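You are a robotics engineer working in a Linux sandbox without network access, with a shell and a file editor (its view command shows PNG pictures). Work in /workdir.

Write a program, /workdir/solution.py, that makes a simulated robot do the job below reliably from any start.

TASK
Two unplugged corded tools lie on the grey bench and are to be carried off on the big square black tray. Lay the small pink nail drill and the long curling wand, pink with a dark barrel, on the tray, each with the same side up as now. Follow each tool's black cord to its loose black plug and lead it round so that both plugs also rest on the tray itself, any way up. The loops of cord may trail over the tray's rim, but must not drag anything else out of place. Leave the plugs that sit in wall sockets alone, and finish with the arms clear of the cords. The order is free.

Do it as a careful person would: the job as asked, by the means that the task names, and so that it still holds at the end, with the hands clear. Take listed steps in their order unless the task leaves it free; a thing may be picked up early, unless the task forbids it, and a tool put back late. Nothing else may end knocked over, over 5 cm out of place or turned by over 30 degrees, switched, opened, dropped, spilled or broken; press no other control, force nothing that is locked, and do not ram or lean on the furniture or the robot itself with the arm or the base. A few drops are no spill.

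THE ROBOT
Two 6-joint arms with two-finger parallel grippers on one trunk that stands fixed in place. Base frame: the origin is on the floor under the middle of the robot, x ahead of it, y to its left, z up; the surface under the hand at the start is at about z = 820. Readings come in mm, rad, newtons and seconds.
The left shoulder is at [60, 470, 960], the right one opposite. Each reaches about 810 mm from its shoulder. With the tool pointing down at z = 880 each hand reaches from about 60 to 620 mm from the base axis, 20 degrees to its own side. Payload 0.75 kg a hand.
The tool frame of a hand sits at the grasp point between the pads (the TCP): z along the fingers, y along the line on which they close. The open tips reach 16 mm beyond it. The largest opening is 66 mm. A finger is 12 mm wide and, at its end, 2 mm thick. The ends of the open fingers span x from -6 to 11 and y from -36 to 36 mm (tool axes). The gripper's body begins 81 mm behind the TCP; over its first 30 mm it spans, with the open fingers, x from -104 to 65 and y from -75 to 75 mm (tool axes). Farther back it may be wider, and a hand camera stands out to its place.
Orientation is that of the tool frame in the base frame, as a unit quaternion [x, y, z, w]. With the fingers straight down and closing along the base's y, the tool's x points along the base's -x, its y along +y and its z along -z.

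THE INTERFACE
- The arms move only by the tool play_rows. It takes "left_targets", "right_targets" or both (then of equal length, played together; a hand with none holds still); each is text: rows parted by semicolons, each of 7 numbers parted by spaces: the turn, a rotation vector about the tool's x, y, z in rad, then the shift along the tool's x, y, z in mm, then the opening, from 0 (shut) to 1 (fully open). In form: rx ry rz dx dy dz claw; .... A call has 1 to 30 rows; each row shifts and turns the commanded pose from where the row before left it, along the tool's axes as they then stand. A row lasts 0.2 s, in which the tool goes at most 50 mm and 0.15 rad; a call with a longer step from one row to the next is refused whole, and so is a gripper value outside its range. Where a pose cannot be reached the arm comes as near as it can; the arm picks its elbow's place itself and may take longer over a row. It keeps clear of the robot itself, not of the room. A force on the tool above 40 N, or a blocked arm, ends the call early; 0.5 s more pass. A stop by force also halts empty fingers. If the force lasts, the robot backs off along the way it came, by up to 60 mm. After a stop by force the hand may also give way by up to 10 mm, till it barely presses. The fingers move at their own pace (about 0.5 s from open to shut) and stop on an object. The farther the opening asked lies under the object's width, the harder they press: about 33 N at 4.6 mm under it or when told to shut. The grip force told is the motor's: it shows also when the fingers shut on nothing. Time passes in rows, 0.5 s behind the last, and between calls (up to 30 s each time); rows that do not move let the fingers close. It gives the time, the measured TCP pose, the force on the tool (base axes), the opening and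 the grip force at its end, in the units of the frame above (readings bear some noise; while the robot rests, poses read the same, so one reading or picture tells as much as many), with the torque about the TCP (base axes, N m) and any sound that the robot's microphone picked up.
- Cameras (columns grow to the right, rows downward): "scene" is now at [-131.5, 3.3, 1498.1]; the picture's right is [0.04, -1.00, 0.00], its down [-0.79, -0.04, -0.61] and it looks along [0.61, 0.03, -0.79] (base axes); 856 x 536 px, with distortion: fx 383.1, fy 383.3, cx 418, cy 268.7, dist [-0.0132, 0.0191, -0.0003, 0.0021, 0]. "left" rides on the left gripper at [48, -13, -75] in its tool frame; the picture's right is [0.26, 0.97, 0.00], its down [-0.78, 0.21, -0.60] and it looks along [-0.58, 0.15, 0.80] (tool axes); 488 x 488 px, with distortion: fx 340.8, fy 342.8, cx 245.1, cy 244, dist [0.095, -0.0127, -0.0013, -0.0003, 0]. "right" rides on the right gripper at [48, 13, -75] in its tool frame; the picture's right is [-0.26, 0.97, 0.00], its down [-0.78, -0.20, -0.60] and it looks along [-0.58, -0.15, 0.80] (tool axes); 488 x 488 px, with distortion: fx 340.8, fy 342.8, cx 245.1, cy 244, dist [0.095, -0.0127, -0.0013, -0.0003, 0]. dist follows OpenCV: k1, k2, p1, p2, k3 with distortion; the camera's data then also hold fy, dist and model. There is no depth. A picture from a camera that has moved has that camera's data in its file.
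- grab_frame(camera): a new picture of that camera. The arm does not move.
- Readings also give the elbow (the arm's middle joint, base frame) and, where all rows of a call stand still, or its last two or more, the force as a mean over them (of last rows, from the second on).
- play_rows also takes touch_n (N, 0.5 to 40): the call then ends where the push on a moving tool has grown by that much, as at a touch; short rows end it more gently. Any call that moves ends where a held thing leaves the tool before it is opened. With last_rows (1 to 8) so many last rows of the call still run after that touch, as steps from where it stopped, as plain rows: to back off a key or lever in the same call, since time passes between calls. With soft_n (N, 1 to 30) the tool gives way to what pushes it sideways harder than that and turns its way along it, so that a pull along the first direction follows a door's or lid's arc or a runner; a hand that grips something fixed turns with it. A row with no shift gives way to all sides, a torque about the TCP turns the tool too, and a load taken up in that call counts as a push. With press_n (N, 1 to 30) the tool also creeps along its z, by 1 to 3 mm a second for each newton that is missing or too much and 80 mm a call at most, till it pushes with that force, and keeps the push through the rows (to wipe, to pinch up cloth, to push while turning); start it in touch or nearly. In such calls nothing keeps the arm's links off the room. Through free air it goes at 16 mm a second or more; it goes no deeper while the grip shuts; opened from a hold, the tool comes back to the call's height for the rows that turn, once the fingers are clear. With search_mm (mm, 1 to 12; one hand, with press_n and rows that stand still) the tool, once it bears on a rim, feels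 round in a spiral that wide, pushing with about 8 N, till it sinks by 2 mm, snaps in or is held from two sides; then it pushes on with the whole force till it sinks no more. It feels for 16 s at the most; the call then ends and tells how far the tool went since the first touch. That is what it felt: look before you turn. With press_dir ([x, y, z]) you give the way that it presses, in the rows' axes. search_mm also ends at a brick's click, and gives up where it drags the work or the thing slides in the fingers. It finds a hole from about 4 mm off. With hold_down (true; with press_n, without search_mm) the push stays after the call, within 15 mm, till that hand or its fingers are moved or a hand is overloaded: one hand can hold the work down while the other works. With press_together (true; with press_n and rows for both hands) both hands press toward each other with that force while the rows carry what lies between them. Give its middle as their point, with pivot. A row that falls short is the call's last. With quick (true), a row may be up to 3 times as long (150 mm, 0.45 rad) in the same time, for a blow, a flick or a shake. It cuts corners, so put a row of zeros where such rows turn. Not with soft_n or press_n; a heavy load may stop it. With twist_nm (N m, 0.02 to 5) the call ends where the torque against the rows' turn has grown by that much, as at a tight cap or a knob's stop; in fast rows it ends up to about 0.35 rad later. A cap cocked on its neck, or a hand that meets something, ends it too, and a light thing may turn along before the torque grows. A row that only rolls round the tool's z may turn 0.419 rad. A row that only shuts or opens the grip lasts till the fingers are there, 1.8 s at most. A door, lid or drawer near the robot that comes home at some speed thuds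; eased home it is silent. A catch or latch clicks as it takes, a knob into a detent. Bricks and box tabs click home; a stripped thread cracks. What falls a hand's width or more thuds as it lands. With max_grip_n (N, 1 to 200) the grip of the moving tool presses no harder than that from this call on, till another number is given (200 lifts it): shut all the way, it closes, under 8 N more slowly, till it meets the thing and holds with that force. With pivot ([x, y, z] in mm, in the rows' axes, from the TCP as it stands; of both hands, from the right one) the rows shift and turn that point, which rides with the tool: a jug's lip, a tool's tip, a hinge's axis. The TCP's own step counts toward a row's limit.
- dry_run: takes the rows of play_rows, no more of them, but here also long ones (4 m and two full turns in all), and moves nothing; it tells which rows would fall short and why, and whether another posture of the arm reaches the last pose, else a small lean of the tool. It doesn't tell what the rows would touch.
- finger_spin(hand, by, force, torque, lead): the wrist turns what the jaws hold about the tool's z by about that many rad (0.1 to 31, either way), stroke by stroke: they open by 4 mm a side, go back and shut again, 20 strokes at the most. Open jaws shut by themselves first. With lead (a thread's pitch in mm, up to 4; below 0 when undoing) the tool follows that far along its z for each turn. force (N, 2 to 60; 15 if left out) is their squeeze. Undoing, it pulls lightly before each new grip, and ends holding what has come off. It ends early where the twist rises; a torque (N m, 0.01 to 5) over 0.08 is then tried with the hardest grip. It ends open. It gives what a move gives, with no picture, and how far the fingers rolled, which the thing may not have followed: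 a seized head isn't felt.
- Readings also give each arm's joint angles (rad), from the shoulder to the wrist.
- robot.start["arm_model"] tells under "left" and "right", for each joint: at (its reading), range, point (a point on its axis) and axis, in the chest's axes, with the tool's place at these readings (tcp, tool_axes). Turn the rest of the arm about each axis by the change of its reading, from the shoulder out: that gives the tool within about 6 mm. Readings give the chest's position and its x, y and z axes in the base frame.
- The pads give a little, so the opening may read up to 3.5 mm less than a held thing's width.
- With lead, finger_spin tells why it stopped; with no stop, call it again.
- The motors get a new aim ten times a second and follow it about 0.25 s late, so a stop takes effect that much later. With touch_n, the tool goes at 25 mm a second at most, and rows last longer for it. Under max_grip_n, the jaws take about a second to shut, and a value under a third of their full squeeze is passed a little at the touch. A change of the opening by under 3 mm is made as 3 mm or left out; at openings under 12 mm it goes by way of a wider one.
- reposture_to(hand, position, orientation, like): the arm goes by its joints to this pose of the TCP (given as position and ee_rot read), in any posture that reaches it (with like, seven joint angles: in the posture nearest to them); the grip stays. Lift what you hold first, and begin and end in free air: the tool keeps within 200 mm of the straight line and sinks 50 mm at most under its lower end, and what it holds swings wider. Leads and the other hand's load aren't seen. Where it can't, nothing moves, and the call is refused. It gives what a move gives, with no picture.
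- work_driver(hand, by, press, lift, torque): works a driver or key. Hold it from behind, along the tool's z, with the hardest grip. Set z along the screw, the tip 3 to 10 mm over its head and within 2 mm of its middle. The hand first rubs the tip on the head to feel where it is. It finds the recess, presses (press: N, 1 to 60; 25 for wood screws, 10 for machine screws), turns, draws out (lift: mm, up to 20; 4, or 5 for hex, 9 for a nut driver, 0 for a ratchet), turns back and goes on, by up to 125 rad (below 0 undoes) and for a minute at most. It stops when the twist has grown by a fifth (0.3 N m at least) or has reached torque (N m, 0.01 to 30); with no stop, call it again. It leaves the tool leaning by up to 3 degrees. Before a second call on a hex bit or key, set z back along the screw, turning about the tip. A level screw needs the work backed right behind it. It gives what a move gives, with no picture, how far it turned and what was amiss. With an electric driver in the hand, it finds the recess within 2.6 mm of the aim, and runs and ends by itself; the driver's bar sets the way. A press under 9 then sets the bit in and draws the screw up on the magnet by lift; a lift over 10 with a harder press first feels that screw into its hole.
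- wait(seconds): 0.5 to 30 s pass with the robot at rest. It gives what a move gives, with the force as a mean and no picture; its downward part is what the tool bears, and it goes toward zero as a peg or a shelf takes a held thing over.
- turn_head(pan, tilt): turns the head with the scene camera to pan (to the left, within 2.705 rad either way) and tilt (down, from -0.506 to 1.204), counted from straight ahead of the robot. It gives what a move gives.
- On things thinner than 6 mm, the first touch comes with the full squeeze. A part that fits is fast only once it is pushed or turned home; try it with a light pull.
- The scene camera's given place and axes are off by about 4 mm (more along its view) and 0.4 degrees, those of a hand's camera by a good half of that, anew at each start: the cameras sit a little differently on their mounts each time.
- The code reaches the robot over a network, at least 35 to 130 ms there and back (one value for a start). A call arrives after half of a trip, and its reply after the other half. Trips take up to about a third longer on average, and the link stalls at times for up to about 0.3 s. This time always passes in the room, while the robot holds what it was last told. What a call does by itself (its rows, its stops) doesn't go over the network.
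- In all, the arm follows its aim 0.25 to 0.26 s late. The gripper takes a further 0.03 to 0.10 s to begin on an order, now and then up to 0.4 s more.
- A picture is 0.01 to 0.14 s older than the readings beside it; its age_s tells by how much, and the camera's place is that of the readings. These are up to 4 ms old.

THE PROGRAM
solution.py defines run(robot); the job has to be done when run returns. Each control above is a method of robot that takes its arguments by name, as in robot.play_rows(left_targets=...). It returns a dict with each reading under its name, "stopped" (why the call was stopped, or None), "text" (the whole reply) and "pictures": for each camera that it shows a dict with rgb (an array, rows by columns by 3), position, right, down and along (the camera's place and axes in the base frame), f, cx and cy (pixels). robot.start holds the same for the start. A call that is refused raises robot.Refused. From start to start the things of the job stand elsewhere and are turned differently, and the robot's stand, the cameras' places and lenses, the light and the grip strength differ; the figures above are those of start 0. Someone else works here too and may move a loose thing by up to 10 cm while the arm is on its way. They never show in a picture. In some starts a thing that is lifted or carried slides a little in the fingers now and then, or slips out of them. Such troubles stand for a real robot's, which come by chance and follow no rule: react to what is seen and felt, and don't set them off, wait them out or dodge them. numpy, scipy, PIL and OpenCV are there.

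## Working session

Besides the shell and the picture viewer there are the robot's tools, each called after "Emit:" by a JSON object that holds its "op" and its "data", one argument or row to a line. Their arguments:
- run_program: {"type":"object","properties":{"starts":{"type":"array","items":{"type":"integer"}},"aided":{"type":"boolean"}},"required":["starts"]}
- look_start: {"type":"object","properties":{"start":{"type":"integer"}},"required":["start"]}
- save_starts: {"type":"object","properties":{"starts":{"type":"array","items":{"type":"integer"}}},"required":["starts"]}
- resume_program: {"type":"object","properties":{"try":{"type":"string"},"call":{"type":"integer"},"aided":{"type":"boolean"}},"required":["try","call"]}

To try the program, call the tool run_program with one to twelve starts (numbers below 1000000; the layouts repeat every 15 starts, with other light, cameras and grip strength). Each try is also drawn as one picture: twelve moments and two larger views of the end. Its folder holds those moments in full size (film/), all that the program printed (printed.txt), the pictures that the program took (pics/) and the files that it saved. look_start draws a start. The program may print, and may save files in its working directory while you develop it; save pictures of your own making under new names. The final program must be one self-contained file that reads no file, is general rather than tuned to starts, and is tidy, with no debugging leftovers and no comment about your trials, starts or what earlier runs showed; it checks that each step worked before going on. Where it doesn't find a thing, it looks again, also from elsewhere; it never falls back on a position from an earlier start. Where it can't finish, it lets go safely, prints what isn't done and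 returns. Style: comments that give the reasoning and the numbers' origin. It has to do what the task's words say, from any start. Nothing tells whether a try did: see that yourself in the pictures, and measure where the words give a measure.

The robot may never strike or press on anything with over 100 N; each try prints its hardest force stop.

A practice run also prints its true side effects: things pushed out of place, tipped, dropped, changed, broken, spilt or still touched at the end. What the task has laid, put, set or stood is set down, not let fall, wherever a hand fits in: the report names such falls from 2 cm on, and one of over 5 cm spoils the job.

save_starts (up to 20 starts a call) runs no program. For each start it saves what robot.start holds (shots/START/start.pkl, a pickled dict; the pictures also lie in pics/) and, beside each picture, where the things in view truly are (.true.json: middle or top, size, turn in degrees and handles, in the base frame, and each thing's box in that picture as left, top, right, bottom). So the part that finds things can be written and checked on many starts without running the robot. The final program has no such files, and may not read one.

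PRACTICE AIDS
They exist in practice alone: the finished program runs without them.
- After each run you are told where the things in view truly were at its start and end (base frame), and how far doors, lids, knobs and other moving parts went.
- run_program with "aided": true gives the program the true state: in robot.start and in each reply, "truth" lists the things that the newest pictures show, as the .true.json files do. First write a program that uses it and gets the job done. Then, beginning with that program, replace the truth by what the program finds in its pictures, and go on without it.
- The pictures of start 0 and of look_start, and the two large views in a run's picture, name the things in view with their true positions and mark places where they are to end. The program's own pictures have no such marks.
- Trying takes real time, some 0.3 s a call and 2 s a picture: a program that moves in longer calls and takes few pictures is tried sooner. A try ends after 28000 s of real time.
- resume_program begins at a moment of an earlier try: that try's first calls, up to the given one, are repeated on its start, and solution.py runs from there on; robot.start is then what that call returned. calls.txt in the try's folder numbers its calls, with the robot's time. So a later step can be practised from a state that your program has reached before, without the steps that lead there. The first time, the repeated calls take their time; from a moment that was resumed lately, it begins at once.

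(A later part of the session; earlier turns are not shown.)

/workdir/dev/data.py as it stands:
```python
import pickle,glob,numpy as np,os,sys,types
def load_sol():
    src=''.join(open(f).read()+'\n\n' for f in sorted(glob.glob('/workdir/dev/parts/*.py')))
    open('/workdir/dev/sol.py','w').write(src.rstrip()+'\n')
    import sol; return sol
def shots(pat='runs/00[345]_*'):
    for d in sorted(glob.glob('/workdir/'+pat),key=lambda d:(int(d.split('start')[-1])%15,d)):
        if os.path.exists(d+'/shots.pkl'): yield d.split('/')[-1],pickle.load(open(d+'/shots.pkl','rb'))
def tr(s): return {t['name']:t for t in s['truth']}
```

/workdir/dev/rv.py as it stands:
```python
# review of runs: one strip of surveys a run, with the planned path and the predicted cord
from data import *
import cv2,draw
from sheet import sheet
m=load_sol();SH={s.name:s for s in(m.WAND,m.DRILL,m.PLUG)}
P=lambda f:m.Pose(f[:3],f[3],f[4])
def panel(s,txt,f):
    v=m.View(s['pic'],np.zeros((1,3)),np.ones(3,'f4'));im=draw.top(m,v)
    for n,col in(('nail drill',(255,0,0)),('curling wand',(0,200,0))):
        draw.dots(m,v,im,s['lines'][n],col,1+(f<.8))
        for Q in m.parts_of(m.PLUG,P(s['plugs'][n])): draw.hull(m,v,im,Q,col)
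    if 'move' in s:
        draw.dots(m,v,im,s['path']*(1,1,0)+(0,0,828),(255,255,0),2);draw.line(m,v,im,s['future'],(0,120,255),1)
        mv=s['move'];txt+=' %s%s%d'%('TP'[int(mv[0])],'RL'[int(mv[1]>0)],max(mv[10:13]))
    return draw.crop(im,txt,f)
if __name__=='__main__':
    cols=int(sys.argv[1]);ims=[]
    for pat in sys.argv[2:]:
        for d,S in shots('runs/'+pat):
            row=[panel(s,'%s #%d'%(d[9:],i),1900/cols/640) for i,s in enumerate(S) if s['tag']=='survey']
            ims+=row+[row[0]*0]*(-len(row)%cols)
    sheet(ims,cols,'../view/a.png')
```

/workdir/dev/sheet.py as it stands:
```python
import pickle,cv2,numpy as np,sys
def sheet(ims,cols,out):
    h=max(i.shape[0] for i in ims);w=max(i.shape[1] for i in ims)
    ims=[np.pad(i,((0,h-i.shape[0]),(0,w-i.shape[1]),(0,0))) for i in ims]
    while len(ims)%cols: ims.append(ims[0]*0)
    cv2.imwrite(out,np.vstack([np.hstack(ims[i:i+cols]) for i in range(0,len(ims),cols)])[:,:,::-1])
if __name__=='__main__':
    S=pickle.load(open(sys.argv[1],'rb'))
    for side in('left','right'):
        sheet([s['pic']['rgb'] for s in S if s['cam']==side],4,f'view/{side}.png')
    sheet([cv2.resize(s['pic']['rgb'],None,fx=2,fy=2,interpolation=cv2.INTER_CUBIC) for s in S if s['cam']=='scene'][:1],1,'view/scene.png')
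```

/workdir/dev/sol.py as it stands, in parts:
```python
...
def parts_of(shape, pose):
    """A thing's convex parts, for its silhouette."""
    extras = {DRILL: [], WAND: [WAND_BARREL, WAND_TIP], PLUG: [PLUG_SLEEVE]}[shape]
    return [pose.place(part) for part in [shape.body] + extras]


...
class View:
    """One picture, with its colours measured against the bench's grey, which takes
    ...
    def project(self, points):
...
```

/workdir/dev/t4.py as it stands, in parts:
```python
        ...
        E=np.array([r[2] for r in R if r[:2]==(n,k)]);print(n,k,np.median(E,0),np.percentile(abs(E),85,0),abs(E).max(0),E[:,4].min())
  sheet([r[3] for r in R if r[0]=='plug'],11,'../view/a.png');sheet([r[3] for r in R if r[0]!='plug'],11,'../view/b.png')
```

Emit:
{"op": "run_program", "data": {
  "starts": [0,1,2,3,4,5,6,7],
  "aided": true
}}

```text
start 0: the program ran to its end; ended at 719 s after 237 calls; force stops 0; side effects: none; picture: runs/007_start0/film.png
truly, at the start (base frame, mm): nail drill middle [411.0, 229.0, 834.0], turned 179.0 degrees; serving tray middle [397.0, -1.0, 827.0], turned -95.0 degrees; curling wand middle [479.0, -266.0, 841.0], turned -89.0 degrees; curling wand plug middle [330.0, -431.0, 841.0], turned -161.0 degrees; nail drill plug middle [457.0, 355.0, 843.0], turned 157.0 degrees; nail drill switch middle [415.0, 230.0, 851.0], turned to -12.0 degrees (shut -12.0, open 12.0); nail drill bit middle [314.0, 230.0, 834.0], turned to -0.0 degrees (shut 0.0, open 360.0); nail drill cord middle [334.0, 294.0, 834.0]; colour mixer paddle middle [662.0, 105.0, 1083.0], turned to 0.0 degrees (shut 0.0, open 360.0); colour mixer switch middle [604.0, 43.0, 841.0], turned to -12.0 degrees (shut -12.0, open 12.0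); curling wand switch middle [548.0, -265.0, 865.0], turned to -12.0 degrees (shut -12.0, open 12.0); sectioning clip lever middle [480.0, 447.0, 832.0], turned to -0.0 degrees (shut 0.0, open 30.0); sectioning clip middle [480.0, 447.0, 821.0], turned -93.0 degrees; sectioning clip lever middle [508.0, 445.0, 832.0], turned to -0.0 degrees (shut 0.0, open 30.0); sectioning clip middle [508.0, 445.0, 821.0], turned -91.0 degrees; curling wand cord middle [546.0, -421.0, 839.0]
truly, at the end (base frame, mm): nail drill middle [394.0, 116.0, 838.0], turned 167.0 degrees; serving tray middle [397.0, -1.0, 827.0], turned -95.0 degrees; curling wand middle [394.0, -6.0, 845.0], turned -56.0 degrees; curling wand plug middle [448.0, -78.0, 845.0], turned -153.0 degrees; nail drill plug middle [489.0, 348.0, 839.0], turned 170.0 degrees; sectioning clip lever middle [451.0, 453.0, 832.0], turned to -0.0 degrees (shut 0.0, open 30.0); sectioning clip middle [451.0, 453.0, 821.0], turned -93.0 degrees; sectioning clip lever middle [480.0, 555.0, 832.0], turned to -0.0 degrees (shut 0.0, open 30.0); colour scale tare button middle [504.0, -530.0, 839.0], slid to -0.0 (shut 0.0, open 2.0); sectioning clip middle [480.0, 555.0, 821.0], turned -92.0 degrees; sectioning clip lever middle [521.0, 446.0, 832.0], turned to -0.0 degrees (shut 0.0, open 30.0); sectioning clip lever middle [508.0, 555.0, 832.0], turned to -0.0 degrees (shut 0.0, open 30.0); sectioning clip middle [521.0, 446.0, 821.0], turned -79.0 degrees; nail drill cord middle [332.0, 256.0, 831.0]; sectioning clip middle [508.0, 555.0, 821.0], turned -85.0 degrees; colour scale middle [590.0, -475.0, 829.0], turned -90.0 degrees
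truly, parts that move: nail drill switch turns from -12 (shut) to 12 (open) degrees: -12 at the start, -12 to -12 on the way, -12 at the end; nail drill bit turns from 0 (shut) to 360 (open) degrees: -0 at the start, -0 to 3 on the way, 3 at the end; colour mixer paddle turns from 0 (shut) to 360 (open) degrees: 0 at the start, 0 to 0 on the way, 0 at the end; colour mixer switch turns from -12 (shut) to 12 (open) degrees: -12 at the start, -12 to -12 on the way, -12 at the end; curling wand switch turns from -12 (shut) to 12 (open) degrees: -12 at the start, -12 to -12 on the way, -12 at the end; sectioning clip lever turns from 0 (shut) to 30 (open) degrees: -0 at the start, -0 to -0 on the way, -0 at the end; sectioning clip lever turns from 0 (shut) to 30 (open) degrees: -0 at the start, -0 to -0 on the way, -0 at the end; sectioning clip lever turns from 0 (shut) to 30 (open) degrees: -0 at the start, -0 to -0 on the way, -0 at the end
Not done: the nail drill's plug is not on the tray

start 1: the program ran to its end; ended at 384 s after 141 calls; force stops 0; side effects: none; picture: runs/007_start1/film.png
truly, at the start (base frame, mm): nail drill middle [390.0, 294.0, 834.0], turned -101.0 degrees; serving tray middle [420.0, 0.0, 827.0], turned 0.0 degrees; curling wand middle [516.0, -247.0, 841.0], turned -101.0 degrees; curling wand plug middle [251.0, -285.0, 841.0], turned -10.0 degrees; nail drill plug middle [477.0, 198.0, 841.0], turned -130.0 degrees; nail drill bit middle [371.0, 199.0, 834.0], turned to -0.0 degrees (shut 0.0, open 360.0); nail drill switch middle [390.0, 298.0, 851.0], turned to -12.0 degrees (shut -12.0, open 12.0); colour mixer switch middle [604.0, 93.0, 841.0], turned to -12.0 degrees (shut -12.0, open 12.0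); colour mixer paddle middle [662.0, 155.0, 1083.0], turned to 0.0 degrees (shut 0.0, open 360.0); curling wand cord middle [417.0, -390.0, 829.0]; curling wand switch middle [584.0, -259.0, 865.0], turned to -12.0 degrees (shut -12.0, open 12.0); nail drill cord middle [580.0, 362.0, 826.0]; colour scale tare button middle [504.0, -480.0, 839.0], slid to -0.0 (shut 0.0, open 2.0); sectioning clip lever middle [480.0, 495.0, 832.0], turned to -0.0 degrees (shut 0.0, open 30.0); sectioning clip middle [480.0, 495.0, 821.0], turned -93.0 degrees; sectioning clip lever middle [508.0, 495.0, 832.0], turned to -0.0 degrees (shut 0.0, open 30.0)
truly, at the end (base frame, mm): nail drill middle [428.0, 63.0, 838.0], turned -126.0 degrees; serving tray middle [420.0, -1.0, 827.0], turned 0.0 degrees; curling wand middle [403.0, -30.0, 845.0], turned -55.0 degrees; curling wand plug middle [419.0, -105.0, 845.0], turned -53.0 degrees; nail drill plug middle [362.0, 74.0, 845.0], turned -168.0 degrees; sectioning clip lever middle [480.0, 495.0, 832.0], turned to -0.0 degrees (shut 0.0, open 30.0); colour scale tare button middle [504.0, -480.0, 839.0], slid to -0.0 (shut 0.0, open 2.0); sectioning clip middle [480.0, 495.0, 821.0], turned -93.0 degrees; sectioning clip lever middle [508.0, 495.0, 832.0], turned to -0.0 degrees (shut 0.0, open 30.0); sectioning clip middle [508.0, 495.0, 821.0], turned -91.0 degrees; sectioning clip lever middle [480.0, 605.0, 832.0], turned to -0.0 degrees (shut 0.0, open 30.0); sectioning clip middle [480.0, 605.0, 821.0], turned -92.0 degrees; sectioning clip lever middle [508.0, 605.0, 832.0], turned to -0.0 degrees (shut 0.0, open 30.0); sectioning clip middle [508.0, 605.0, 821.0], turned -85.0 degrees; colour scale middle [590.0, -425.0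, 829.0], turned -90.0 degrees; processing lamp middle [680.0, -685.0, 976.0], turned -90.0 degrees
truly, parts that move: nail drill bit turns from 0 (shut) to 360 (open) degrees: -0 at the start, -0 to -0 on the way, 0 at the end; nail drill switch turns from -12 (shut) to 12 (open) degrees: -12 at the start, -12 to -12 on the way, -12 at the end; colour mixer switch turns from -12 (shut) to 12 (open) degrees: -12 at the start, -12 to -12 on the way, -12 at the end; colour mixer paddle turns from 0 (shut) to 360 (open) degrees: 0 at the start, 0 to 0 on the way, 0 at the end; curling wand switch turns from -12 (shut) to 12 (open) degrees: -12 at the start, -12 to -12 on the way, -12 at the end; colour scale tare button slides from 0 (shut) to 2 (open) mm: -0 at the start, -0 to -0 on the way, -0 at the end; sectioning clip lever turns from 0 (shut) to 30 (open) degrees: -0 at the start, -0 to -0 on the way, -0 at the end; sectioning clip lever turns from 0 (shut) to 30 (open) degrees: -0 at the start, -0 to -0 on the way, -0 at the end
Both tools and both plugs lie on the tray.

start 2: the program ran to its end; ended at 670 s after 223 calls; force stops 0; side effects: wand plug is still touched; picture: runs/007_start2/film.png
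truly, at the start (base frame, mm): nail drill middle [296.0, 354.0, 834.0], turned 163.0 degrees; serving tray middle [389.0, 96.0, 827.0], turned 102.0 degrees; curling wand middle [363.0, -347.0, 841.0], turned 162.0 degrees; curling wand plug middle [222.0, -385.0, 841.0], turned -50.0 degrees; nail drill plug middle [598.0, 341.0, 841.0], turned 130.0 degrees; nail drill switch middle [300.0, 353.0, 851.0], turned to -12.0 degrees (shut -12.0, open 12.0); nail drill cord middle [554.0, 224.0, 837.0]; colour mixer switch middle [604.0, 143.0, 841.0], turned to -12.0 degrees (shut -12.0, open 12.0); nail drill bit middle [203.0, 382.0, 834.0], turned to 0.0 degrees (shut 0.0, open 360.0); colour mixer paddle middle [662.0, 205.0, 1083.0], turned to 0.0 degrees (shut 0.0, open 360.0); curling wand switch middle [342.0, -413.0, 865.0], turned to -12.0 degrees (shut -12.0, open 12.0)
truly, at the end (base frame, mm): nail drill middle [431.0, 141.0, 838.0], turned 142.0 degrees; serving tray middle [389.0, 95.0, 827.0], turned 102.0 degrees; curling wand middle [384.0, 100.0, 845.0], turned -135.0 degrees; curling wand plug middle [199.0, -427.0, 837.0], turned -156.0 degrees; nail drill plug middle [463.0, 214.0, 845.0], turned -160.0 degrees; colour scale tare button middle [504.0, -430.0, 839.0], slid to -0.0 (shut 0.0, open 2.0); sectioning clip lever middle [480.0, 545.0, 832.0], turned to -0.0 degrees (shut 0.0, open 30.0); sectioning clip middle [480.0, 545.0, 821.0], turned -93.0 degrees; sectioning clip lever middle [508.0, 545.0, 832.0], turned to -0.0 degrees (shut 0.0, open 30.0); sectioning clip middle [508.0, 545.0, 821.0], turned -91.0 degrees; sectioning clip lever middle [480.0, 655.0, 832.0], turned to -0.0 degrees (shut 0.0, open 30.0); sectioning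 clip middle [480.0, 655.0, 821.0], turned -92.0 degrees; sectioning clip lever middle [508.0, 655.0, 832.0], turned to -0.0 degrees (shut 0.0, open 30.0); nail drill bit middle [354.0, 201.0, 838.0], turned to 0.0 degrees (shut 0.0, open 360.0); sectioning clip middle [508.0, 655.0, 821.0], turned -85.0 degrees; colour scale middle [590.0, -375.0, 829.0], turned -90.0 degrees
truly, parts that move: nail drill switch turns from -12 (shut) to 12 (open) degrees: -12 at the start, -12 to -12 on the way, -12 at the end; colour mixer switch turns from -12 (shut) to 12 (open) degrees: -12 at the start, -12 to -12 on the way, -12 at the end; nail drill bit turns from 0 (shut) to 360 (open) degrees: 0 at the start, 0 to 0 on the way, 0 at the end; colour mixer paddle turns from 0 (shut) to 360 (open) degrees: 0 at the start, 0 to 0 on the way, 0 at the end; curling wand switch turns from -12 (shut) to 12 (open) degrees: -12 at the start, -12 to -12 on the way, -12 at the end; sectioning clip lever turns from 0 (shut) to 30 (open) degrees: -0 at the start, -0 to -0 on the way, -0 at the end; sectioning clip lever turns from 0 (shut) to 30 (open) degrees: -0 at the start, -0 to -0 on the way, -0 at the end; sectioning clip lever turns from 0 (shut) to 30 (open) degrees: -0 at the start, -0 to -0 on the way, -0 at the end
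Not done: the curling wand's plug is not on the tray; the curling wand's cord may touch the robot

start 3: the program ran to its end; ended at 1083 s after 297 calls; force stops 0; side effects: scale was pushed out of place; picture: runs/007_start3/film.png
truly, at the start (base frame, mm): nail drill middle [341.0, 296.0, 834.0], turned 92.0 degrees; serving tray middle [439.0, 44.0, 827.0], turned 177.0 degrees; curling wand middle [476.0, -178.0, 841.0], turned -87.0 degrees; curling wand plug middle [471.0, -346.0, 841.0], turned -28.0 degrees; nail drill plug middle [695.0, 342.0, 841.0], turned -94.0 degrees; curling wand switch middle [545.0, -174.0, 865.0], turned to -12.0 degrees (shut -12.0, open 12.0); nail drill switch middle [342.0, 293.0, 851.0], turned to -12.0 degrees (shut -12.0, open 12.0); nail drill bit middle [338.0, 394.0, 834.0], turned to -0.0 degrees (shut 0.0, open 360.0); nail drill cord middle [367.0, 419.0, 823.0]; colour mixer paddle middle [712.0, 205.0, 1083.0], turned to 0.0 degrees (shut 0.0, open 360.0); colour scale tare button middle [554.0, -430.0, 839.0], slid to -0.0 (shut 0.0, open 2.0); colour mixer switch middle [654.0, 143.0, 841.0], turned to -12.0 degrees (shut -12.0, open 12.0); colour scale middle [640.0, -375.0, 829.0], turned -90.0 degrees; curling wand cord middle [620.0, -402.0, 830.0]
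truly, at the end (base frame, mm): nail drill middle [341.0, 296.0, 834.0], turned 92.0 degrees; serving tray middle [439.0, 44.0, 827.0], turned 177.0 degrees; curling wand middle [436.0, 1.0, 845.0], turned -126.0 degrees; curling wand plug middle [366.0, -49.0, 845.0], turned -34.0 degrees; nail drill plug middle [698.0, 328.0, 841.0], turned -99.0 degrees; nail drill bit middle [338.0, 394.0, 834.0], turned to -0.0 degrees (shut 0.0, open 360.0); nail drill cord middle [377.0, 420.0, 824.0]; nail drill switch middle [342.0, 293.0, 851.0], turned to -12.0 degrees (shut -12.0, open 12.0); colour scale tare button middle [536.0, -425.0, 839.0], slid to -0.0 (shut 0.0, open 2.0); sectioning clip lever middle [530.0, 545.0, 832.0], turned to -0.0 degrees (shut 0.0, open 30.0); sectioning clip middle [530.0, 545.0, 821.0], turned -93.0 degrees; curling wand cord middle [469.0, -244.0, 842.0]; sectioning clip lever middle [558.0, 545.0, 832.0], turned to -0.0 degrees (shut 0.0, open 30.0); sectioning clip middle [558.0, 545.0, 821.0], turned -91.0 degrees; colour scale middle [564.0, -326.0, 829.0], turned -48.0 degrees; sectioning clip lever middle [530.0, 655.0, 832.0], turned to -0.0 degrees (shut 0.0, open 30.0)
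truly, parts that move: curling wand switch turns from -12 (shut) to 12 (open) degrees: -12 at the start, -12 to -12 on the way, -12 at the end; nail drill switch turns from -12 (shut) to 12 (open) degrees: -12 at the start, -12 to -12 on the way, -12 at the end; nail drill bit turns from 0 (shut) to 360 (open) degrees: -0 at the start, -0 to -0 on the way, -0 at the end; colour mixer paddle turns from 0 (shut) to 360 (open) degrees: 0 at the start, 0 to 0 on the way, 0 at the end; colour scale tare button slides from 0 (shut) to 2 (open) mm: -0 at the start, -0 to -0 on the way, -0 at the end; colour mixer switch turns from -12 (shut) to 12 (open) degrees: -12 at the start, -12 to -12 on the way, -12 at the end; sectioning clip lever turns from 0 (shut) to 30 (open) degrees: -0 at the start, -0 to -0 on the way, -0 at the end; sectioning clip lever turns from 0 (shut) to 30 (open) degrees: -0 at the start, -0 to -0 on the way, -0 at the end
Not done: the nail drill is not on the tray; the nail drill's plug is not on the tray; the nail drill's cord may touch the robot

start 4: the program ran to its end; ended at 811 s after 283 calls; force stops 0; side effects: none; picture: runs/007_start4/film.png
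truly, at the start (base frame, mm): nail drill middle [444.0, 230.0, 834.0], turned -18.0 degrees; serving tray middle [418.0, -17.0, 827.0], turned 171.0 degrees; curling wand middle [566.0, -336.0, 841.0], turned 88.0 degrees; curling wand plug middle [355.0, -335.0, 841.0], turned -47.0 degrees; nail drill plug middle [611.0, 242.0, 841.0], turned -133.0 degrees; curling wand cord middle [331.0, -199.0, 838.0]; curling wand switch middle [497.0, -334.0, 865.0], turned to -12.0 degrees (shut -12.0, open 12.0); nail drill switch middle [441.0, 230.0, 851.0], turned to -12.0 degrees (shut -12.0, open 12.0); nail drill bit middle [537.0, 199.0, 834.0], turned to -0.0 degrees (shut 0.0, open 360.0); colour mixer switch middle [654.0, 43.0, 841.0], turned to -12.0 degrees (shut -12.0, open 12.0); colour mixer paddle middle [712.0, 105.0, 1083.0], turned to 0.0 degrees (shut 0.0, open 360.0); colour scale tare button middle [554.0, -530.0, 839.0], slid to -0.0 (shut 0.0, open 2.0); colour scale middle [640.0, -475.0, 829.0], turned -90.0 degrees; nail drill cord middle [475.0, 440.0, 827.0]; red tint pump middle [812.0, -135.0, 1023.0], slid to -0.0 (shut 0.0, open 14.0); developer pump middle [812.0, -295.0, 1023.0], slid to -0.0 (shut 0.0, open 14.0)
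truly, at the end (base frame, mm): nail drill middle [460.0, 42.0, 838.0], turned -34.0 degrees; serving tray middle [416.0, -20.0, 827.0], turned 171.0 degrees; curling wand middle [413.0, -3.0, 845.0], turned -145.0 degrees; curling wand plug middle [339.0, -76.0, 846.0], turned 114.0 degrees; nail drill plug middle [606.0, 209.0, 841.0], turned -127.0 degrees; sectioning clip lever middle [486.0, 406.0, 832.0], turned to -0.0 degrees (shut 0.0, open 30.0); sectioning clip middle [486.0, 406.0, 821.0], turned -91.0 degrees; nail drill cord middle [465.0, 325.0, 828.0]; sectioning clip lever middle [527.0, 414.0, 832.0], turned to -0.0 degrees (shut 0.0, open 30.0); sectioning clip middle [527.0, 414.0, 821.0], turned -87.0 degrees; sectioning clip lever middle [536.0, 546.0, 832.0], turned to -0.0 degrees (shut 0.0, open 30.0); sectioning clip lever middle [551.0, 412.0, 832.0], turned to -0.0 degrees (shut 0.0, open 30.0); colour scale tare button middle [554.0, -530.0, 839.0], slid to -0.0 (shut 0.0, open 2.0); sectioning clip middle [536.0, 546.0, 821.0], turned -103.0 degrees; sectioning clip middle [551.0, 412.0, 821.0], turned -93.0 degrees; curling wand cord middle [372.0, -202.0, 837.0]
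truly, parts that move: curling wand switch turns from -12 (shut) to 12 (open) degrees: -12 at the start, -12 to -12 on the way, -12 at the end; nail drill switch turns from -12 (shut) to 12 (open) degrees: -12 at the start, -12 to -12 on the way, -12 at the end; nail drill bit turns from 0 (shut) to 360 (open) degrees: -0 at the start, -0 to -0 on the way, -0 at the end; colour mixer switch turns from -12 (shut) to 12 (open) degrees: -12 at the start, -12 to -12 on the way, -12 at the end; colour mixer paddle turns from 0 (shut) to 360 (open) degrees: 0 at the start, 0 to 0 on the way, 0 at the end; colour scale tare button slides from 0 (shut) to 2 (open) mm: -0 at the start, -0 to -0 on the way, -0 at the end; red tint pump slides from 0 (shut) to 14 (open) mm: -0 at the start, -0 to -0 on the way, -0 at the end; developer pump slides from 0 (shut) to 14 (open) mm: -0 at the start, -0 to -0 on the way, -0 at the end
Not done: the nail drill's plug is not on the tray

start 5: the program ran to its end; ended at 842 s after 268 calls; force stops 0; side effects: none; picture: runs/007_start5/film.png
truly, at the start (base frame, mm): nail drill middle [427.0, 368.0, 834.0], turned -37.0 degrees; serving tray middle [419.0, 10.0, 827.0], turned -20.0 degrees; curling wand middle [420.0, -231.0, 841.0], turned 91.0 degrees; curling wand plug middle [490.0, -398.0, 841.0], turned 72.0 degrees; nail drill plug middle [639.0, 341.0, 841.0], turned -18.0 degrees; curling wand switch middle [351.0, -232.0, 865.0], turned to -12.0 degrees (shut -12.0, open 12.0); curling wand cord middle [480.0, -214.0, 841.0]; nail drill switch middle [423.0, 369.0, 851.0], turned to -12.0 degrees (shut -12.0, open 12.0); nail drill bit middle [505.0, 310.0, 834.0], turned to -0.0 degrees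 (shut 0.0, open 360.0); colour mixer switch middle [654.0, 93.0, 841.0], turned to -12.0 degrees (shut -12.0, open 12.0); nail drill cord middle [488.0, 441.0, 827.0]; colour mixer paddle middle [712.0, 155.0, 1083.0], turned to 0.0 degrees (shut 0.0, open 360.0); sectioning clip lever middle [530.0, 495.0, 832.0], turned to -0.0 degrees (shut 0.0, open 30.0); sectioning clip middle [530.0, 495.0, 821.0], turned -93.0 degrees; sectioning clip lever middle [558.0, 495.0, 832.0], turned to -0.0 degrees (shut 0.0, open 30.0); sectioning clip middle [558.0, 495.0, 821.0], turned -91.0 degrees
truly, at the end (base frame, mm): nail drill middle [391.0, 68.0, 838.0], turned 0.0 degrees; serving tray middle [419.0, 10.0, 827.0], turned -20.0 degrees; curling wand middle [419.0, 15.0, 845.0], turned 118.0 degrees; curling wand plug middle [470.0, -65.0, 844.0], turned 97.0 degrees; nail drill plug middle [641.0, 324.0, 841.0], turned 38.0 degrees; colour scale tare button middle [554.0, -480.0, 839.0], slid to -0.0 (shut 0.0, open 2.0); sectioning clip lever middle [531.0, 495.0, 832.0], turned to -0.0 degrees (shut 0.0, open 30.0); sectioning clip middle [531.0, 495.0, 821.0], turned -93.0 degrees; sectioning clip lever middle [558.0, 495.0, 832.0], turned to -0.0 degrees (shut 0.0, open 30.0); sectioning clip lever middle [530.0, 605.0, 832.0], turned to -0.0 degrees (shut 0.0, open 30.0); sectioning clip middle [558.0, 495.0, 821.0], turned -91.0 degrees; sectioning clip middle [530.0, 605.0, 821.0], turned -92.0 degrees; nail drill cord middle [453.0, 230.0, 837.0]; sectioning clip lever middle [558.0, 605.0, 832.0], turned to -0.0 degrees (shut 0.0, open 30.0); sectioning clip middle [558.0, 605.0, 821.0], turned -85.0 degrees; colour scale middle [640.0, -425.0, 829.0],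 turned -90.0 degrees
truly, parts that move: curling wand switch turns from -12 (shut) to 12 (open) degrees: -12 at the start, -12 to -12 on the way, -12 at the end; nail drill switch turns from -12 (shut) to 12 (open) degrees: -12 at the start, -12 to -12 on the way, -12 at the end; nail drill bit turns from 0 (shut) to 360 (open) degrees: -0 at the start, -0 to -0 on the way, -0 at the end; colour mixer switch turns from -12 (shut) to 12 (open) degrees: -12 at the start, -12 to -12 on the way, -12 at the end; colour mixer paddle turns from 0 (shut) to 360 (open) degrees: 0 at the start, 0 to 0 on the way, 0 at the end; sectioning clip lever turns from 0 (shut) to 30 (open) degrees: -0 at the start, -0 to -0 on the way, -0 at the end; sectioning clip lever turns from 0 (shut) to 30 (open) degrees: -0 at the start, -0 to -0 on the way, -0 at the end; sectioning clip lever turns from 0 (shut) to 30 (open) degrees: -0 at the start, -0 to -0 on the way, -0 at the end
Not done: the nail drill's plug is not on the tray

start 6: the program ran to its end; ended at 390 s after 106 calls; force stops 0; side effects: wand is still touched; wand plug is still touched; wand cord is still touched; picture: runs/007_start6/film.png
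truly, at the start (base frame, mm): nail drill middle [399.0, 325.0, 834.0], turned -158.0 degrees; serving tray middle [363.0, 46.0, 827.0], turned -88.0 degrees; curling wand middle [494.0, -230.0, 841.0], turned 93.0 degrees; curling wand plug middle [454.0, -403.0, 841.0], turned 27.0 degrees; nail drill plug middle [654.0, 386.0, 841.0], turned 94.0 degrees; curling wand switch middle [425.0, -234.0, 865.0], turned to -12.0 degrees (shut -12.0, open 12.0); nail drill bit middle [308.0, 289.0, 834.0], turned to -0.0 degrees (shut 0.0, open 360.0); nail drill switch middle [402.0, 327.0, 851.0], turned to -12.0 degrees (shut -12.0, open 12.0); curling wand cord middle [296.0, -388.0, 818.0]; colour mixer switch middle [654.0, 143.0, 841.0], turned to -12.0 degrees (shut -12.0, open 12.0); nail drill cord middle [671.0, 205.0, 833.0]; colour mixer paddle middle [712.0, 205.0, 1083.0], turned to 0.0 degrees (shut 0.0, open 360.0); colour scale tare button middle [554.0, -430.0, 839.0], slid to -0.0 (shut 0.0, open 2.0); colour scale middle [640.0, -375.0, 829.0], turned -90.0 degrees
truly, at the end (base frame, mm): nail drill middle [399.0, 325.0, 834.0], turned -158.0 degrees; serving tray middle [325.0, 38.0, 827.0], turned -90.0 degrees; curling wand middle [33.0, -69.0, 859.0], turned 51.0 degrees; curling wand plug middle [117.0, -79.0, 858.0], turned 95.0 degrees; nail drill plug middle [654.0, 386.0, 841.0], turned 94.0 degrees; nail drill switch middle [402.0, 327.0, 851.0], turned to -12.0 degrees (shut -12.0, open 12.0); nail drill bit middle [308.0, 289.0, 834.0], turned to -0.0 degrees (shut 0.0, open 360.0); sectioning clip lever middle [530.0, 545.0, 832.0], turned to -0.0 degrees (shut 0.0, open 30.0); colour scale tare button middle [554.0, -430.0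, 839.0], slid to -0.0 (shut 0.0, open 2.0); sectioning clip middle [530.0, 545.0, 821.0], turned -93.0 degrees; sectioning clip lever middle [558.0, 545.0, 832.0], turned to -0.0 degrees (shut 0.0, open 30.0); sectioning clip middle [558.0, 545.0, 821.0], turned -91.0 degrees; sectioning clip lever middle [530.0, 655.0, 832.0], turned to -0.0 degrees (shut 0.0, open 30.0); sectioning clip middle [530.0, 655.0, 821.0], turned -92.0 degrees; curling wand cord middle [208.0, -206.0, 812.0]; sectioning clip lever middle [558.0, 655.0, 832.0], turned to -0.0 degrees (shut 0.0, open 30.0)
truly, parts that move: curling wand switch turns from -12 (shut) to 12 (open) degrees: -12 at the start, -12 to -12 on the way, -12 at the end; nail drill bit turns from 0 (shut) to 360 (open) degrees: -0 at the start, -0 to -0 on the way, -0 at the end; nail drill switch turns from -12 (shut) to 12 (open) degrees: -12 at the start, -12 to -12 on the way, -12 at the end; colour mixer switch turns from -12 (shut) to 12 (open) degrees: -12 at the start, -12 to -12 on the way, -12 at the end; colour mixer paddle turns from 0 (shut) to 360 (open) degrees: 0 at the start, 0 to 0 on the way, 0 at the end; colour scale tare button slides from 0 (shut) to 2 (open) mm: -0 at the start, -0 to -0 on the way, -0 at the end; sectioning clip lever turns from 0 (shut) to 30 (open) degrees: -0 at the start, -0 to -0 on the way, -0 at the end; sectioning clip lever turns from 0 (shut) to 30 (open) degrees: -0 at the start, -0 to -0 on the way, -0 at the end
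Not done: cannot find the curling wand, so the job is left as it stands

start 7: the program ran to its end; ended at 1016 s after 279 calls; force stops 0; side effects: wand cord is still touched; picture: runs/007_start7/film.png
truly, at the start (base frame, mm): nail drill middle [394.0, 388.0, 834.0], turned -164.0 degrees; serving tray middle [399.0, 112.0, 827.0], turned 9.0 degrees; curling wand middle [360.0, -282.0, 841.0], turned 52.0 degrees; curling wand plug middle [377.0, -443.0, 841.0], turned 115.0 degrees; nail drill plug middle [543.0, 421.0, 841.0], turned 73.0 degrees; curling wand switch middle [306.0, -239.0, 865.0], turned to -12.0 degrees (shut -12.0, open 12.0); nail drill bit middle [300.0, 361.0, 834.0], turned to -0.0 degrees (shut 0.0, open 360.0); curling wand cord middle [444.0, -192.0, 829.0]; nail drill switch middle [397.0, 390.0, 851.0], turned to -12.0 degrees (shut -12.0, open 12.0); nail drill cord middle [592.0, 250.0, 839.0]; colour mixer switch middle [654.0, 143.0, 841.0], turned to -12.0 degrees (shut -12.0, open 12.0); colour mixer paddle middle [712.0, 205.0, 1083.0], turned to 0.0 degrees (shut 0.0, open 360.0)
truly, at the end (base frame, mm): nail drill middle [394.0, 388.0, 834.0], turned -164.0 degrees; serving tray middle [399.0, 112.0, 827.0], turned 9.0 degrees; curling wand middle [371.0, -272.0, 841.0], turned 47.0 degrees; curling wand plug middle [389.0, -438.0, 841.0], turned 142.0 degrees; nail drill plug middle [543.0, 421.0, 841.0], turned 73.0 degrees; nail drill switch middle [397.0, 390.0, 851.0], turned to -12.0 degrees (shut -12.0, open 12.0); nail drill bit middle [300.0, 361.0, 834.0], turned to -0.0 degrees (shut 0.0, open 360.0); curling wand switch middle [321.0, -225.0, 867.0], turned to -12.0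 degrees (shut -12.0, open 12.0); colour scale tare button middle [554.0, -430.0, 839.0], slid to -0.0 (shut 0.0, open 2.0); sectioning clip lever middle [530.0, 545.0, 832.0], turned to -0.0 degrees (shut 0.0, open 30.0); sectioning clip middle [530.0, 545.0, 821.0], turned -93.0 degrees; sectioning clip lever middle [558.0, 545.0, 832.0], turned to -0.0 degrees (shut 0.0, open 30.0); sectioning clip middle [558.0, 545.0, 821.0], turned -91.0 degrees; sectioning clip lever middle [530.0, 655.0, 832.0], turned to -0.0 degrees (shut 0.0, open 30.0); sectioning clip middle [530.0, 655.0, 821.0], turned -92.0 degrees; curling wand cord middle [331.0, -176.0, 823.0]
truly, parts that move: curling wand switch turns from -12 (shut) to 12 (open) degrees: -12 at the start, -12 to -12 on the way, -12 at the end; nail drill bit turns from 0 (shut) to 360 (open) degrees: -0 at the start, -0 to -0 on the way, -0 at the end; nail drill switch turns from -12 (shut) to 12 (open) degrees: -12 at the start, -12 to -12 on the way, -12 at the end; colour mixer switch turns from -12 (shut) to 12 (open) degrees: -12 at the start, -12 to -12 on the way, -12 at the end; colour mixer paddle turns from 0 (shut) to 360 (open) degrees: 0 at the start, 0 to 0 on the way, 0 at the end; sectioning clip lever turns from 0 (shut) to 30 (open) degrees: -0 at the start, -0 to -0 on the way, -0 at the end; sectioning clip lever turns from 0 (shut) to 30 (open) degrees: -0 at the start, -0 to -0 on the way, -0 at the end; sectioning clip lever turns from 0 (shut) to 30 (open) degrees: -0 at the start, -0 to -0 on the way, -0 at the end
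Not done: the curling wand is not on the tray; the curling wand's plug is not on the tray; the curling wand's cord may touch the robot; the nail drill is not on the tray; the nail drill's plug is not on the tray
```

```bash
cd /workdir/dev && python ev.py '007*'
```

```text
0 moves 3 nograsp 6 stop 9 | W m139 z845 t0 f823; D m28 z838 t0 f824; wp m72 z845 t8 f821; dp m-210 z839 t30 f810; [clip 29mm 0° t0] [clip 13mm 12° t0] colour scale count
1 moves 8 nograsp 1 stop 0 | W m116 z845 t0 f824; D m81 z838 t0 f824; wp m41 z845 t7 f821; dp m70 z845 t7 f821; colour scale count
2 moves 5 nograsp 2 stop 11 | W m139 z845 t2 f820; D m94 z838 t0 f824; wp m-326 z837 t29 f805; dp m43 z845 t18 f818; sectioning clip count colour scale count
3 moves 2 nograsp 0 stop 16 | W m101 z845 t0 f824; D m-101 z834 t0 f820; wp m48 z845 t10 f820; dp m-152 z841 t2 f819; sectioning clip count colour scale count
4 moves 5 nograsp 0 stop 12 | W m128 z845 t0 f824; D m76 z838 t1 f824; wp m77 z846 t27 f815; dp m-110 z841 t0 f820; sectioning clip count
5 moves 3 nograsp 3 stop 12 | W m140 z845 t0 f824; D m98 z838 t0 f824; wp m71 z844 t20 f817; dp m-225 z841 t7 f818; sectioning clip count colour scale count
6 moves 4 nograsp 2 stop 1 | W m-79 z854 t1 f831; D m-142 z834 t0 f820; wp m-270 z837 t43 f806; dp m-203 z841 t1 f820; [tray 38mm -2° t0]
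7 moves 0 nograsp 1 stop 17 | W m-229 z841 t1 f816; D m-128 z834 t0 f820; wp m-396 z841 t12 f816; dp m-137 z841 t5 f818;
```

```bash
cd /workdir/runs; for s in 0 2 3 4 5 6 7; do echo "== $s"; grep -m2 -B1 '^STOP' 007_start$s/log.txt | grep -v '^--' | cut -c1-260; done; for s in 0 2 3 4 5 6 7; do grep -h '^    [lr]' 007_start$s/log.txt | sed 's/.*\] //' | sort | uniq -c; done
```

```text
== 0
    left 134.00 [314.  27. 898.] [ 65.1  47.5 113. ] F [-13.8, 19.5, -9.6] w 36.30 q [ 0.91  0.49  0.    1.03 -0.05  1.54 -1.34] 
STOP the arm fell short
    left 230.20 [340.  63. 900.] [117.3 215.5 233.4] F [-12.1, 4.9, -6.8] w 35.50 q [ 0.4   0.32  0.    0.89  0.12  1.89 -2.1 ] 
STOP the arm fell short
== 2
    left 60.10 [441. 202. 899.] [ 1.6 43.8 34.3] F [-14.1, 11.3, -3.5] w 35.00 q [ 0.56  0.25  0.    1.69 -0.07  1.05  0.11] 
STOP the arm fell short
    right 353.80 [425.  70. 896.] [  93.  -140.2    4.3] F [11.2, 9.9, 3.1] w 0.00 q [ 0.73  0.72  0.    1.05 -0.05  1.01  0.15] stopped in row 13 (right hand): the held thing left the tool; the commanded pose is now the measured one
STOP stopped in row 13 (right hand): the held thing left the tool; the commanded pose is now the measured one
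== 3
    left 151.30 [448.  76. 898.] [165.9 204.9 207.8] F [25.9, -6.9, 5.9] w 35.10 q [ 0.3   0.45  0.    0.89  0.08  1.23 -0.27] 
STOP the arm fell short
    left 208.00 [523.  16. 901.] [ 49.1 320.  278.1] F [2.0, -1.1, -8.2] w 35.10 q [ 0.14  0.31  0.    0.87  0.31  1.41 -0.6 ] 
STOP the arm fell short
== 4
    right 56.30 [ 412. -108.  899.] [ 15.6 -50.7  25.2] F [-13.3, -13.1, -2.5] w 35.10 q [ 0.73  0.43  0.    1.42 -0.07  1.22 -1.69] 
STOP the arm fell short
    right 153.80 [447. -40. 896.] [ -1.1 -67.8  13.4] F [-20.5, -14.9, -7.1] w 34.00 q [ 0.6   0.64  0.    1.18  0.42  1.32 -1.54] 
STOP the arm fell short
== 5
    right 88.10 [490. -34. 897.] [ -0.  -14.5  48.9] F [-11.3, -12.1, -1.1] w 35.50 q [ 0.79  0.73  0.    0.87 -0.06  1.24  0.65] 
STOP the arm fell short
    right 188.10 [456. -61. 901.] [ 0.   0.4 60.9] F [-2.3, -3.2, 2.0] w 36.60 q [ 0.85  0.67  0.    0.9  -0.16  1.39  0.6 ] 
STOP the arm fell short
== 6
    right 271.50 [315. -54. 898.] [  56.8 -137.6  121.7] F [0.8, -0.1, 4.4] w 34.10 q [ 0.73  0.21  0.    1.43 -0.01  1.51 -1.65] 
STOP the arm fell short
== 7
    right 51.90 [325.  49. 899.] [ -11.8 -249.4  183.1] F [-9.3, -11.2, -9.1] w 35.20 q [0.81 0.02 0.   1.48 0.01 1.61 1.38] 
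STOP the arm fell short
    right 112.10 [313.  14. 898.] [ 127.9 -229.2   33.6] F [-13.9, -10.7, -3.9] w 35.20 q [ 0.65  0.38  0.    1.5  -0.16  1.25  1.45] 
STOP the arm fell short
    164 
    143 
      1 stopped in row 13 (right hand): the held thing left the tool; the commanded pose is now the measured one
    219 
    206 
    192 
     66 
    201 
      1 stopped in row 5 (right hand): the held thing left the tool; the commanded pose is now the measured one
      2 stopped in row 7 (right hand): the held thing left the tool; the commanded pose is now the measured one
```

```bash
cd /workdir/dev && python rv.py 4 007_start6; grep -v '^pairs\|^found' ../runs/007_start6/log.txt | tail -42 | cut -c1-190
```

```text
    right 259.00 [ 462. -408.  947.] [ 0.2  1.6 12.5] F [2.6, 0.7, 5.2] w 65.60 q [ 0.15  0.24  0.    1.6   0.02  1.36 -1.35] 
close 17 plug [-3.2 -2.9 -8.8] 0.00 0.00 match 0.63
    right 261.60 [ 456. -389.  876.] [ 2.5  3.2 11.8] F [3.7, 0.1, 5.6] w 65.60 q [ 0.2   0.32  0.    1.73  0.02  1.14 -1.31] 
close 18 plug [-2.   3.6 -5. ] -0.29 -0.56 match 0.50
    right 263.50 [ 449. -390.  832.] [ 2.7  5.5 12.7] F [4.0, 0.7, 5.9] w 65.60 q [ 0.2   0.38  0.    1.81  0.05  1.   -1.06] 
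    right 264.90 [ 449. -390.  832.] [ 1.9  5.3 10.8] F [4.8, 0.9, 5.8] w 34.30 q [ 0.2   0.38  0.    1.81  0.05  1.   -1.05] 
    right 271.50 [315. -54. 898.] [  56.8 -137.6  121.7] F [0.8, -0.1, 4.4] w 34.10 q [ 0.73  0.21  0.    1.43 -0.01  1.51 -1.65] 
STOP the arm fell short
    right 272.50 [ 372. -192. 1019.] [ 0.2 -0.1 -0.9] F [-0.9, -0.9, 3.3] w 34.10 q [ 0.73  0.21  0.    1.43 -0.01  1.51 -1.65] 
    right 278.80 [ 452. -387.  858.] [1.5 3.5 2.1] F [4.6, 0.9, 5.4] w 34.10 q [ 0.21  0.36  0.    1.78  0.03  1.07 -1.03] 
    right 280.00 [ 450. -390.  838.] [2.9 4.8 4.6] F [0.6, 2.0, 8.5] w 34.10 q [ 0.2   0.39  0.    1.8   0.03  1.01 -1.04] 
    right 282.00 [ 450. -390.  838.] [3.  4.6 4.7] F [2.6, 1.4, 0.7] w 49.90 q [ 0.2   0.39  0.    1.8   0.03  1.01 -1.04] 
    right 283.70 [ 456. -391.  973.] [ -1.3   4.5 -16.8] F [-1.3, 0.4, -8.5] w 49.90 q [ 0.2   0.26  0.    1.59  0.02  1.4  -1.03] 
    right 286.30 [ 320. -470. 1120.] [ 4.1  3.3 -9.7] F [0.0, 1.7, -8.6] w 66.00 q [ 0.01 -0.29  0.    1.71  0.01  1.74 -0.01] 
SURVEY 19 ('curl', 0, 0, 164) ('nail', 0, 0, 452)
PLAN curling wand 6.99 
      [  1.    -1.     1.     0.     0.02   0.    -0.   278.73 -41.27  -2.57  62.    62.    62.    -0.    -0.     0.  ] 
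      [  0.     1.     1.     0.     0.15   0.    -0.   377.53 -17.04   2.4   62.    62.    62.     0.    -0.     0.  ]
    right 314.60 [ 421. -342.  979.] [-3.9  0.6 -2.5] F [-12.6, -6.5, -3.6] w 66.00 q [ 0.35  0.11  0.    1.72 -0.01  1.33  1.42] 
    right 315.30 [ 421. -342.  949.] [0.5 2.3 2.7] F [2.6, 1.2, 6.5] w 66.00 q [ 0.35  0.14  0.    1.77 -0.01  1.23  1.43] 
close 20 plug [18.3 -4.7 -5. ] -0.35 -0.22 match 0.88
NO GRASP
    right 318.50 [ 320. -470. 1120.] [  3.7   2.3 -10.3] F [0.9, 0.2, -9.0] w 66.00 q [ 0.01 -0.29  0.    1.71  0.    1.74  0.  ] 
SURVEY 21 ('curl', 0, 0, 144) ('nail', 0, 0, 452)
PLAN curling wand 8.21 
      [  1.    -1.     0.     0.     0.05  -0.01  -0.14 360.29 -40.44  -3.35  62.    62.    79.53   0.    47.17  -0.58] 
      [  0.     1.     1.     0.     0.03   0.    -0.01 372.23  81.5    3.98  62.    62.    62.   -30.41  -3.89  -0.22]
    right 352.90 [ 453. -389.  978.] [-2.9  1.7 -2.7] F [-13.0, -3.9, -2.8] w 66.00 q [ 0.23  0.17  0.    1.64 -0.04  1.34 -1.47] 
    right 353.70 [ 453. -389.  948.] [1.9 2.9 2.4] F [2.4, 0.1, 6.3] w 66.00 q [ 0.23  0.19  0.    1.69 -0.05  1.24 -1.47] 
close 22 plug [  3.4 -11.9  -6.2] -0.08 -0.06 match 0.64
    right 356.30 [ 452. -383.  887.] [2.5 4.1 2.1] F [3.2, -0.2, 6.5] w 66.00 q [ 0.25  0.28  0.    1.78 -0.05  1.07 -1.36] 
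close 23 plug [-1.1  4.  -7.5] 0.00 -0.12 match 0.53
    right 358.30 [ 450. -384.  841.] [1.9 5.  2.2] F [4.3, 1.7, 6.3] w 66.00 q [ 0.25  0.36  0.    1.85 -0.06  0.94 -1.35] 
    right 360.00 [ 450. -384.  841.] [2.2 4.8 1.8] F [4.1, 1.7, 8.3] w 34.80 q [ 0.25  0.36  0.    1.85 -0.06  0.93 -1.35] 
    right 366.60 [361. -47. 900.] [ 0.4 -6.7 29.1] F [-10.9, -16.8, -4.6] w 34.50 q [ 0.95  0.5   0.    1.3  -0.02  1.21 -1.84] 
    right 367.80 [361. -47. 900.] [-0.   1.7  0. ] F [2.2, 2.6, 5.1] w 34.50 q [ 0.96  0.55  0.    1.32 -0.01  1.13 -1.89] 
tray shift [-228.  -28.    0.] 0.00
    right 371.30 [133. -75. 878.] [-0.7 -0.5 -0.5] F [0.8, 2.6, 5.1] w 34.50 q [ 1.42  0.23  0.    1.93 -0.09  0.87 -1.38] 
    right 372.40 [134. -75. 853.] [-1.2  0.4  2.8] F [0.2, 2.1, 7.0] w 34.50 q [ 1.42  0.27  0.    1.95 -0.1   0.8  -1.38] 
    right 374.00 [134. -75. 853.] [-1.4  0.4  2.7] F [-0.3, 0.0, -1.6] w 50.60 q [ 1.42  0.27  0.    1.95 -0.1   0.8  -1.38] 
    right 375.80 [126. -85. 987.] [ -0.5  -2.  -14. ] F [1.0, -1.3, -9.3] w 50.60 q [ 1.44  0.07  0.    1.78 -0.08  1.2  -1.39] 
    right 380.70 [ 320. -470. 1120.] [-0.6  2.3 -0.7] F [-9.5, 0.7, -11.0] w 65.60 q [ 0.01 -0.31  0.    1.7   0.    1.76 -0.01] 
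```

```bash
cd /workdir/dev && grep -h 'tray shift' ../runs/007*/log.txt | sort | uniq -c | sort -rn | cut -c1-60 | paste -sd' ' && cat > pics.py <<'E'
# pics.py run idx... : pictures of a run with the close-up fits drawn in
from data import *
import cv2
from sheet import sheet
from rv import m,SH,P
def pic(s,txt,h=330):
    im=(255*(s['pic']['rgb']/255)**.7).astype('u1');v=m.View(s['pic'],np.zeros((1,3)),np.ones(3,'f4'))
    if s['tag']=='close':
        for Q in m.parts_of(SH[s['shape']],P(s['pose'])): cv2.polylines(im,[cv2.convexHull(v.project(Q).round().astype('i4'))],True,(0,255,0),1)
        txt+=' %.2f'%s['match']
    if s['cam']=='scene': im=im[30:450,220:640]
    im=cv2.resize(im,(h,h),interpolation=cv2.INTER_AREA);cv2.putText(im,txt,(4,16),0,.55,(255,0,0),2);return im
if __name__=='__main__':
    ims=[]
    for a in sys.argv[1:]:
        if '_' in a: S=pickle.load(open('/workdir/runs/%s/shots.pkl'%a,'rb'));d=a[9:]
        else: ims.append(pic(S[int(a)],d+' #'+a))
    sheet(ims,min(5,len(ims)),'../view/b.png')
E
python pics.py 007_start6 17 18 20 22 24; grep -v '^pairs\|^found\|^    ' ../runs/007_start6/log.txt | head -24
```

```text
     24 tray shift [0. 0. 0.] 0.00       1 tray shift [0. 2. 0.] 0.00       1 tray shift [-266.  -54.    0.] -0.04       1 tray shift [-228.  -44.    0.] 0.00       1 tray shift [-228.  -30.    0.] 0.00       1 tray shift [-228.  -28.    0.] 0.00       1 tray shift [-2. -2.  0.] 0.00
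SURVEY 0 ('curl', 0, 0, 156) ('nail', 0, 0, 448)
PLAN curling wand 7.61 
close 3 curling wand [18.   1.2  0. ] -0.02 0.00 match 0.86
close 4 curling wand [-9.2  2.6  1. ] 0.00 0.00 match 0.73
tray shift [-266.  -54.    0.] -0.04
SURVEY 6 ('curl', 0, 0, 136) ('nail', 0, 0, 452)
PLAN curling wand 8.21 
close 7 curling wand [7.6 5.3 9. ] 0.00 0.00 match 0.88
close 8 curling wand [-1.7 -1.8  6. ] 0.00 0.00 match 0.79
tray shift [-228.  -30.    0.] 0.00
SURVEY 10 ('curl', 0, 0, 156) ('nail', 0, 0, 452)
PLAN curling wand 8.16 
close 11 curling wand [14.5  6.6  5. ] -0.10 0.00 match 0.89
close 12 curling wand [-7.2  4.1  6. ] 0.00 0.00 match 0.86
tray shift [-228.  -44.    0.] 0.00
SURVEY 14 ('curl', 0, 0, 144) ('nail', 0, 0, 452)
PLAN curling wand 6.97 
close 15 plug [ 26.9 -17.4 -10. ] -0.58 0.00 match 0.55
NO GRASP
SURVEY 16 ('curl', 0, 0, 132) ('nail', 0, 0, 452)
PLAN curling wand 7.16 
close 17 plug [-3.2 -2.9 -8.8] 0.00 0.00 match 0.63
close 18 plug [-2.   3.6 -5. ] -0.29 -0.56 match 0.50
STOP the arm fell short
```

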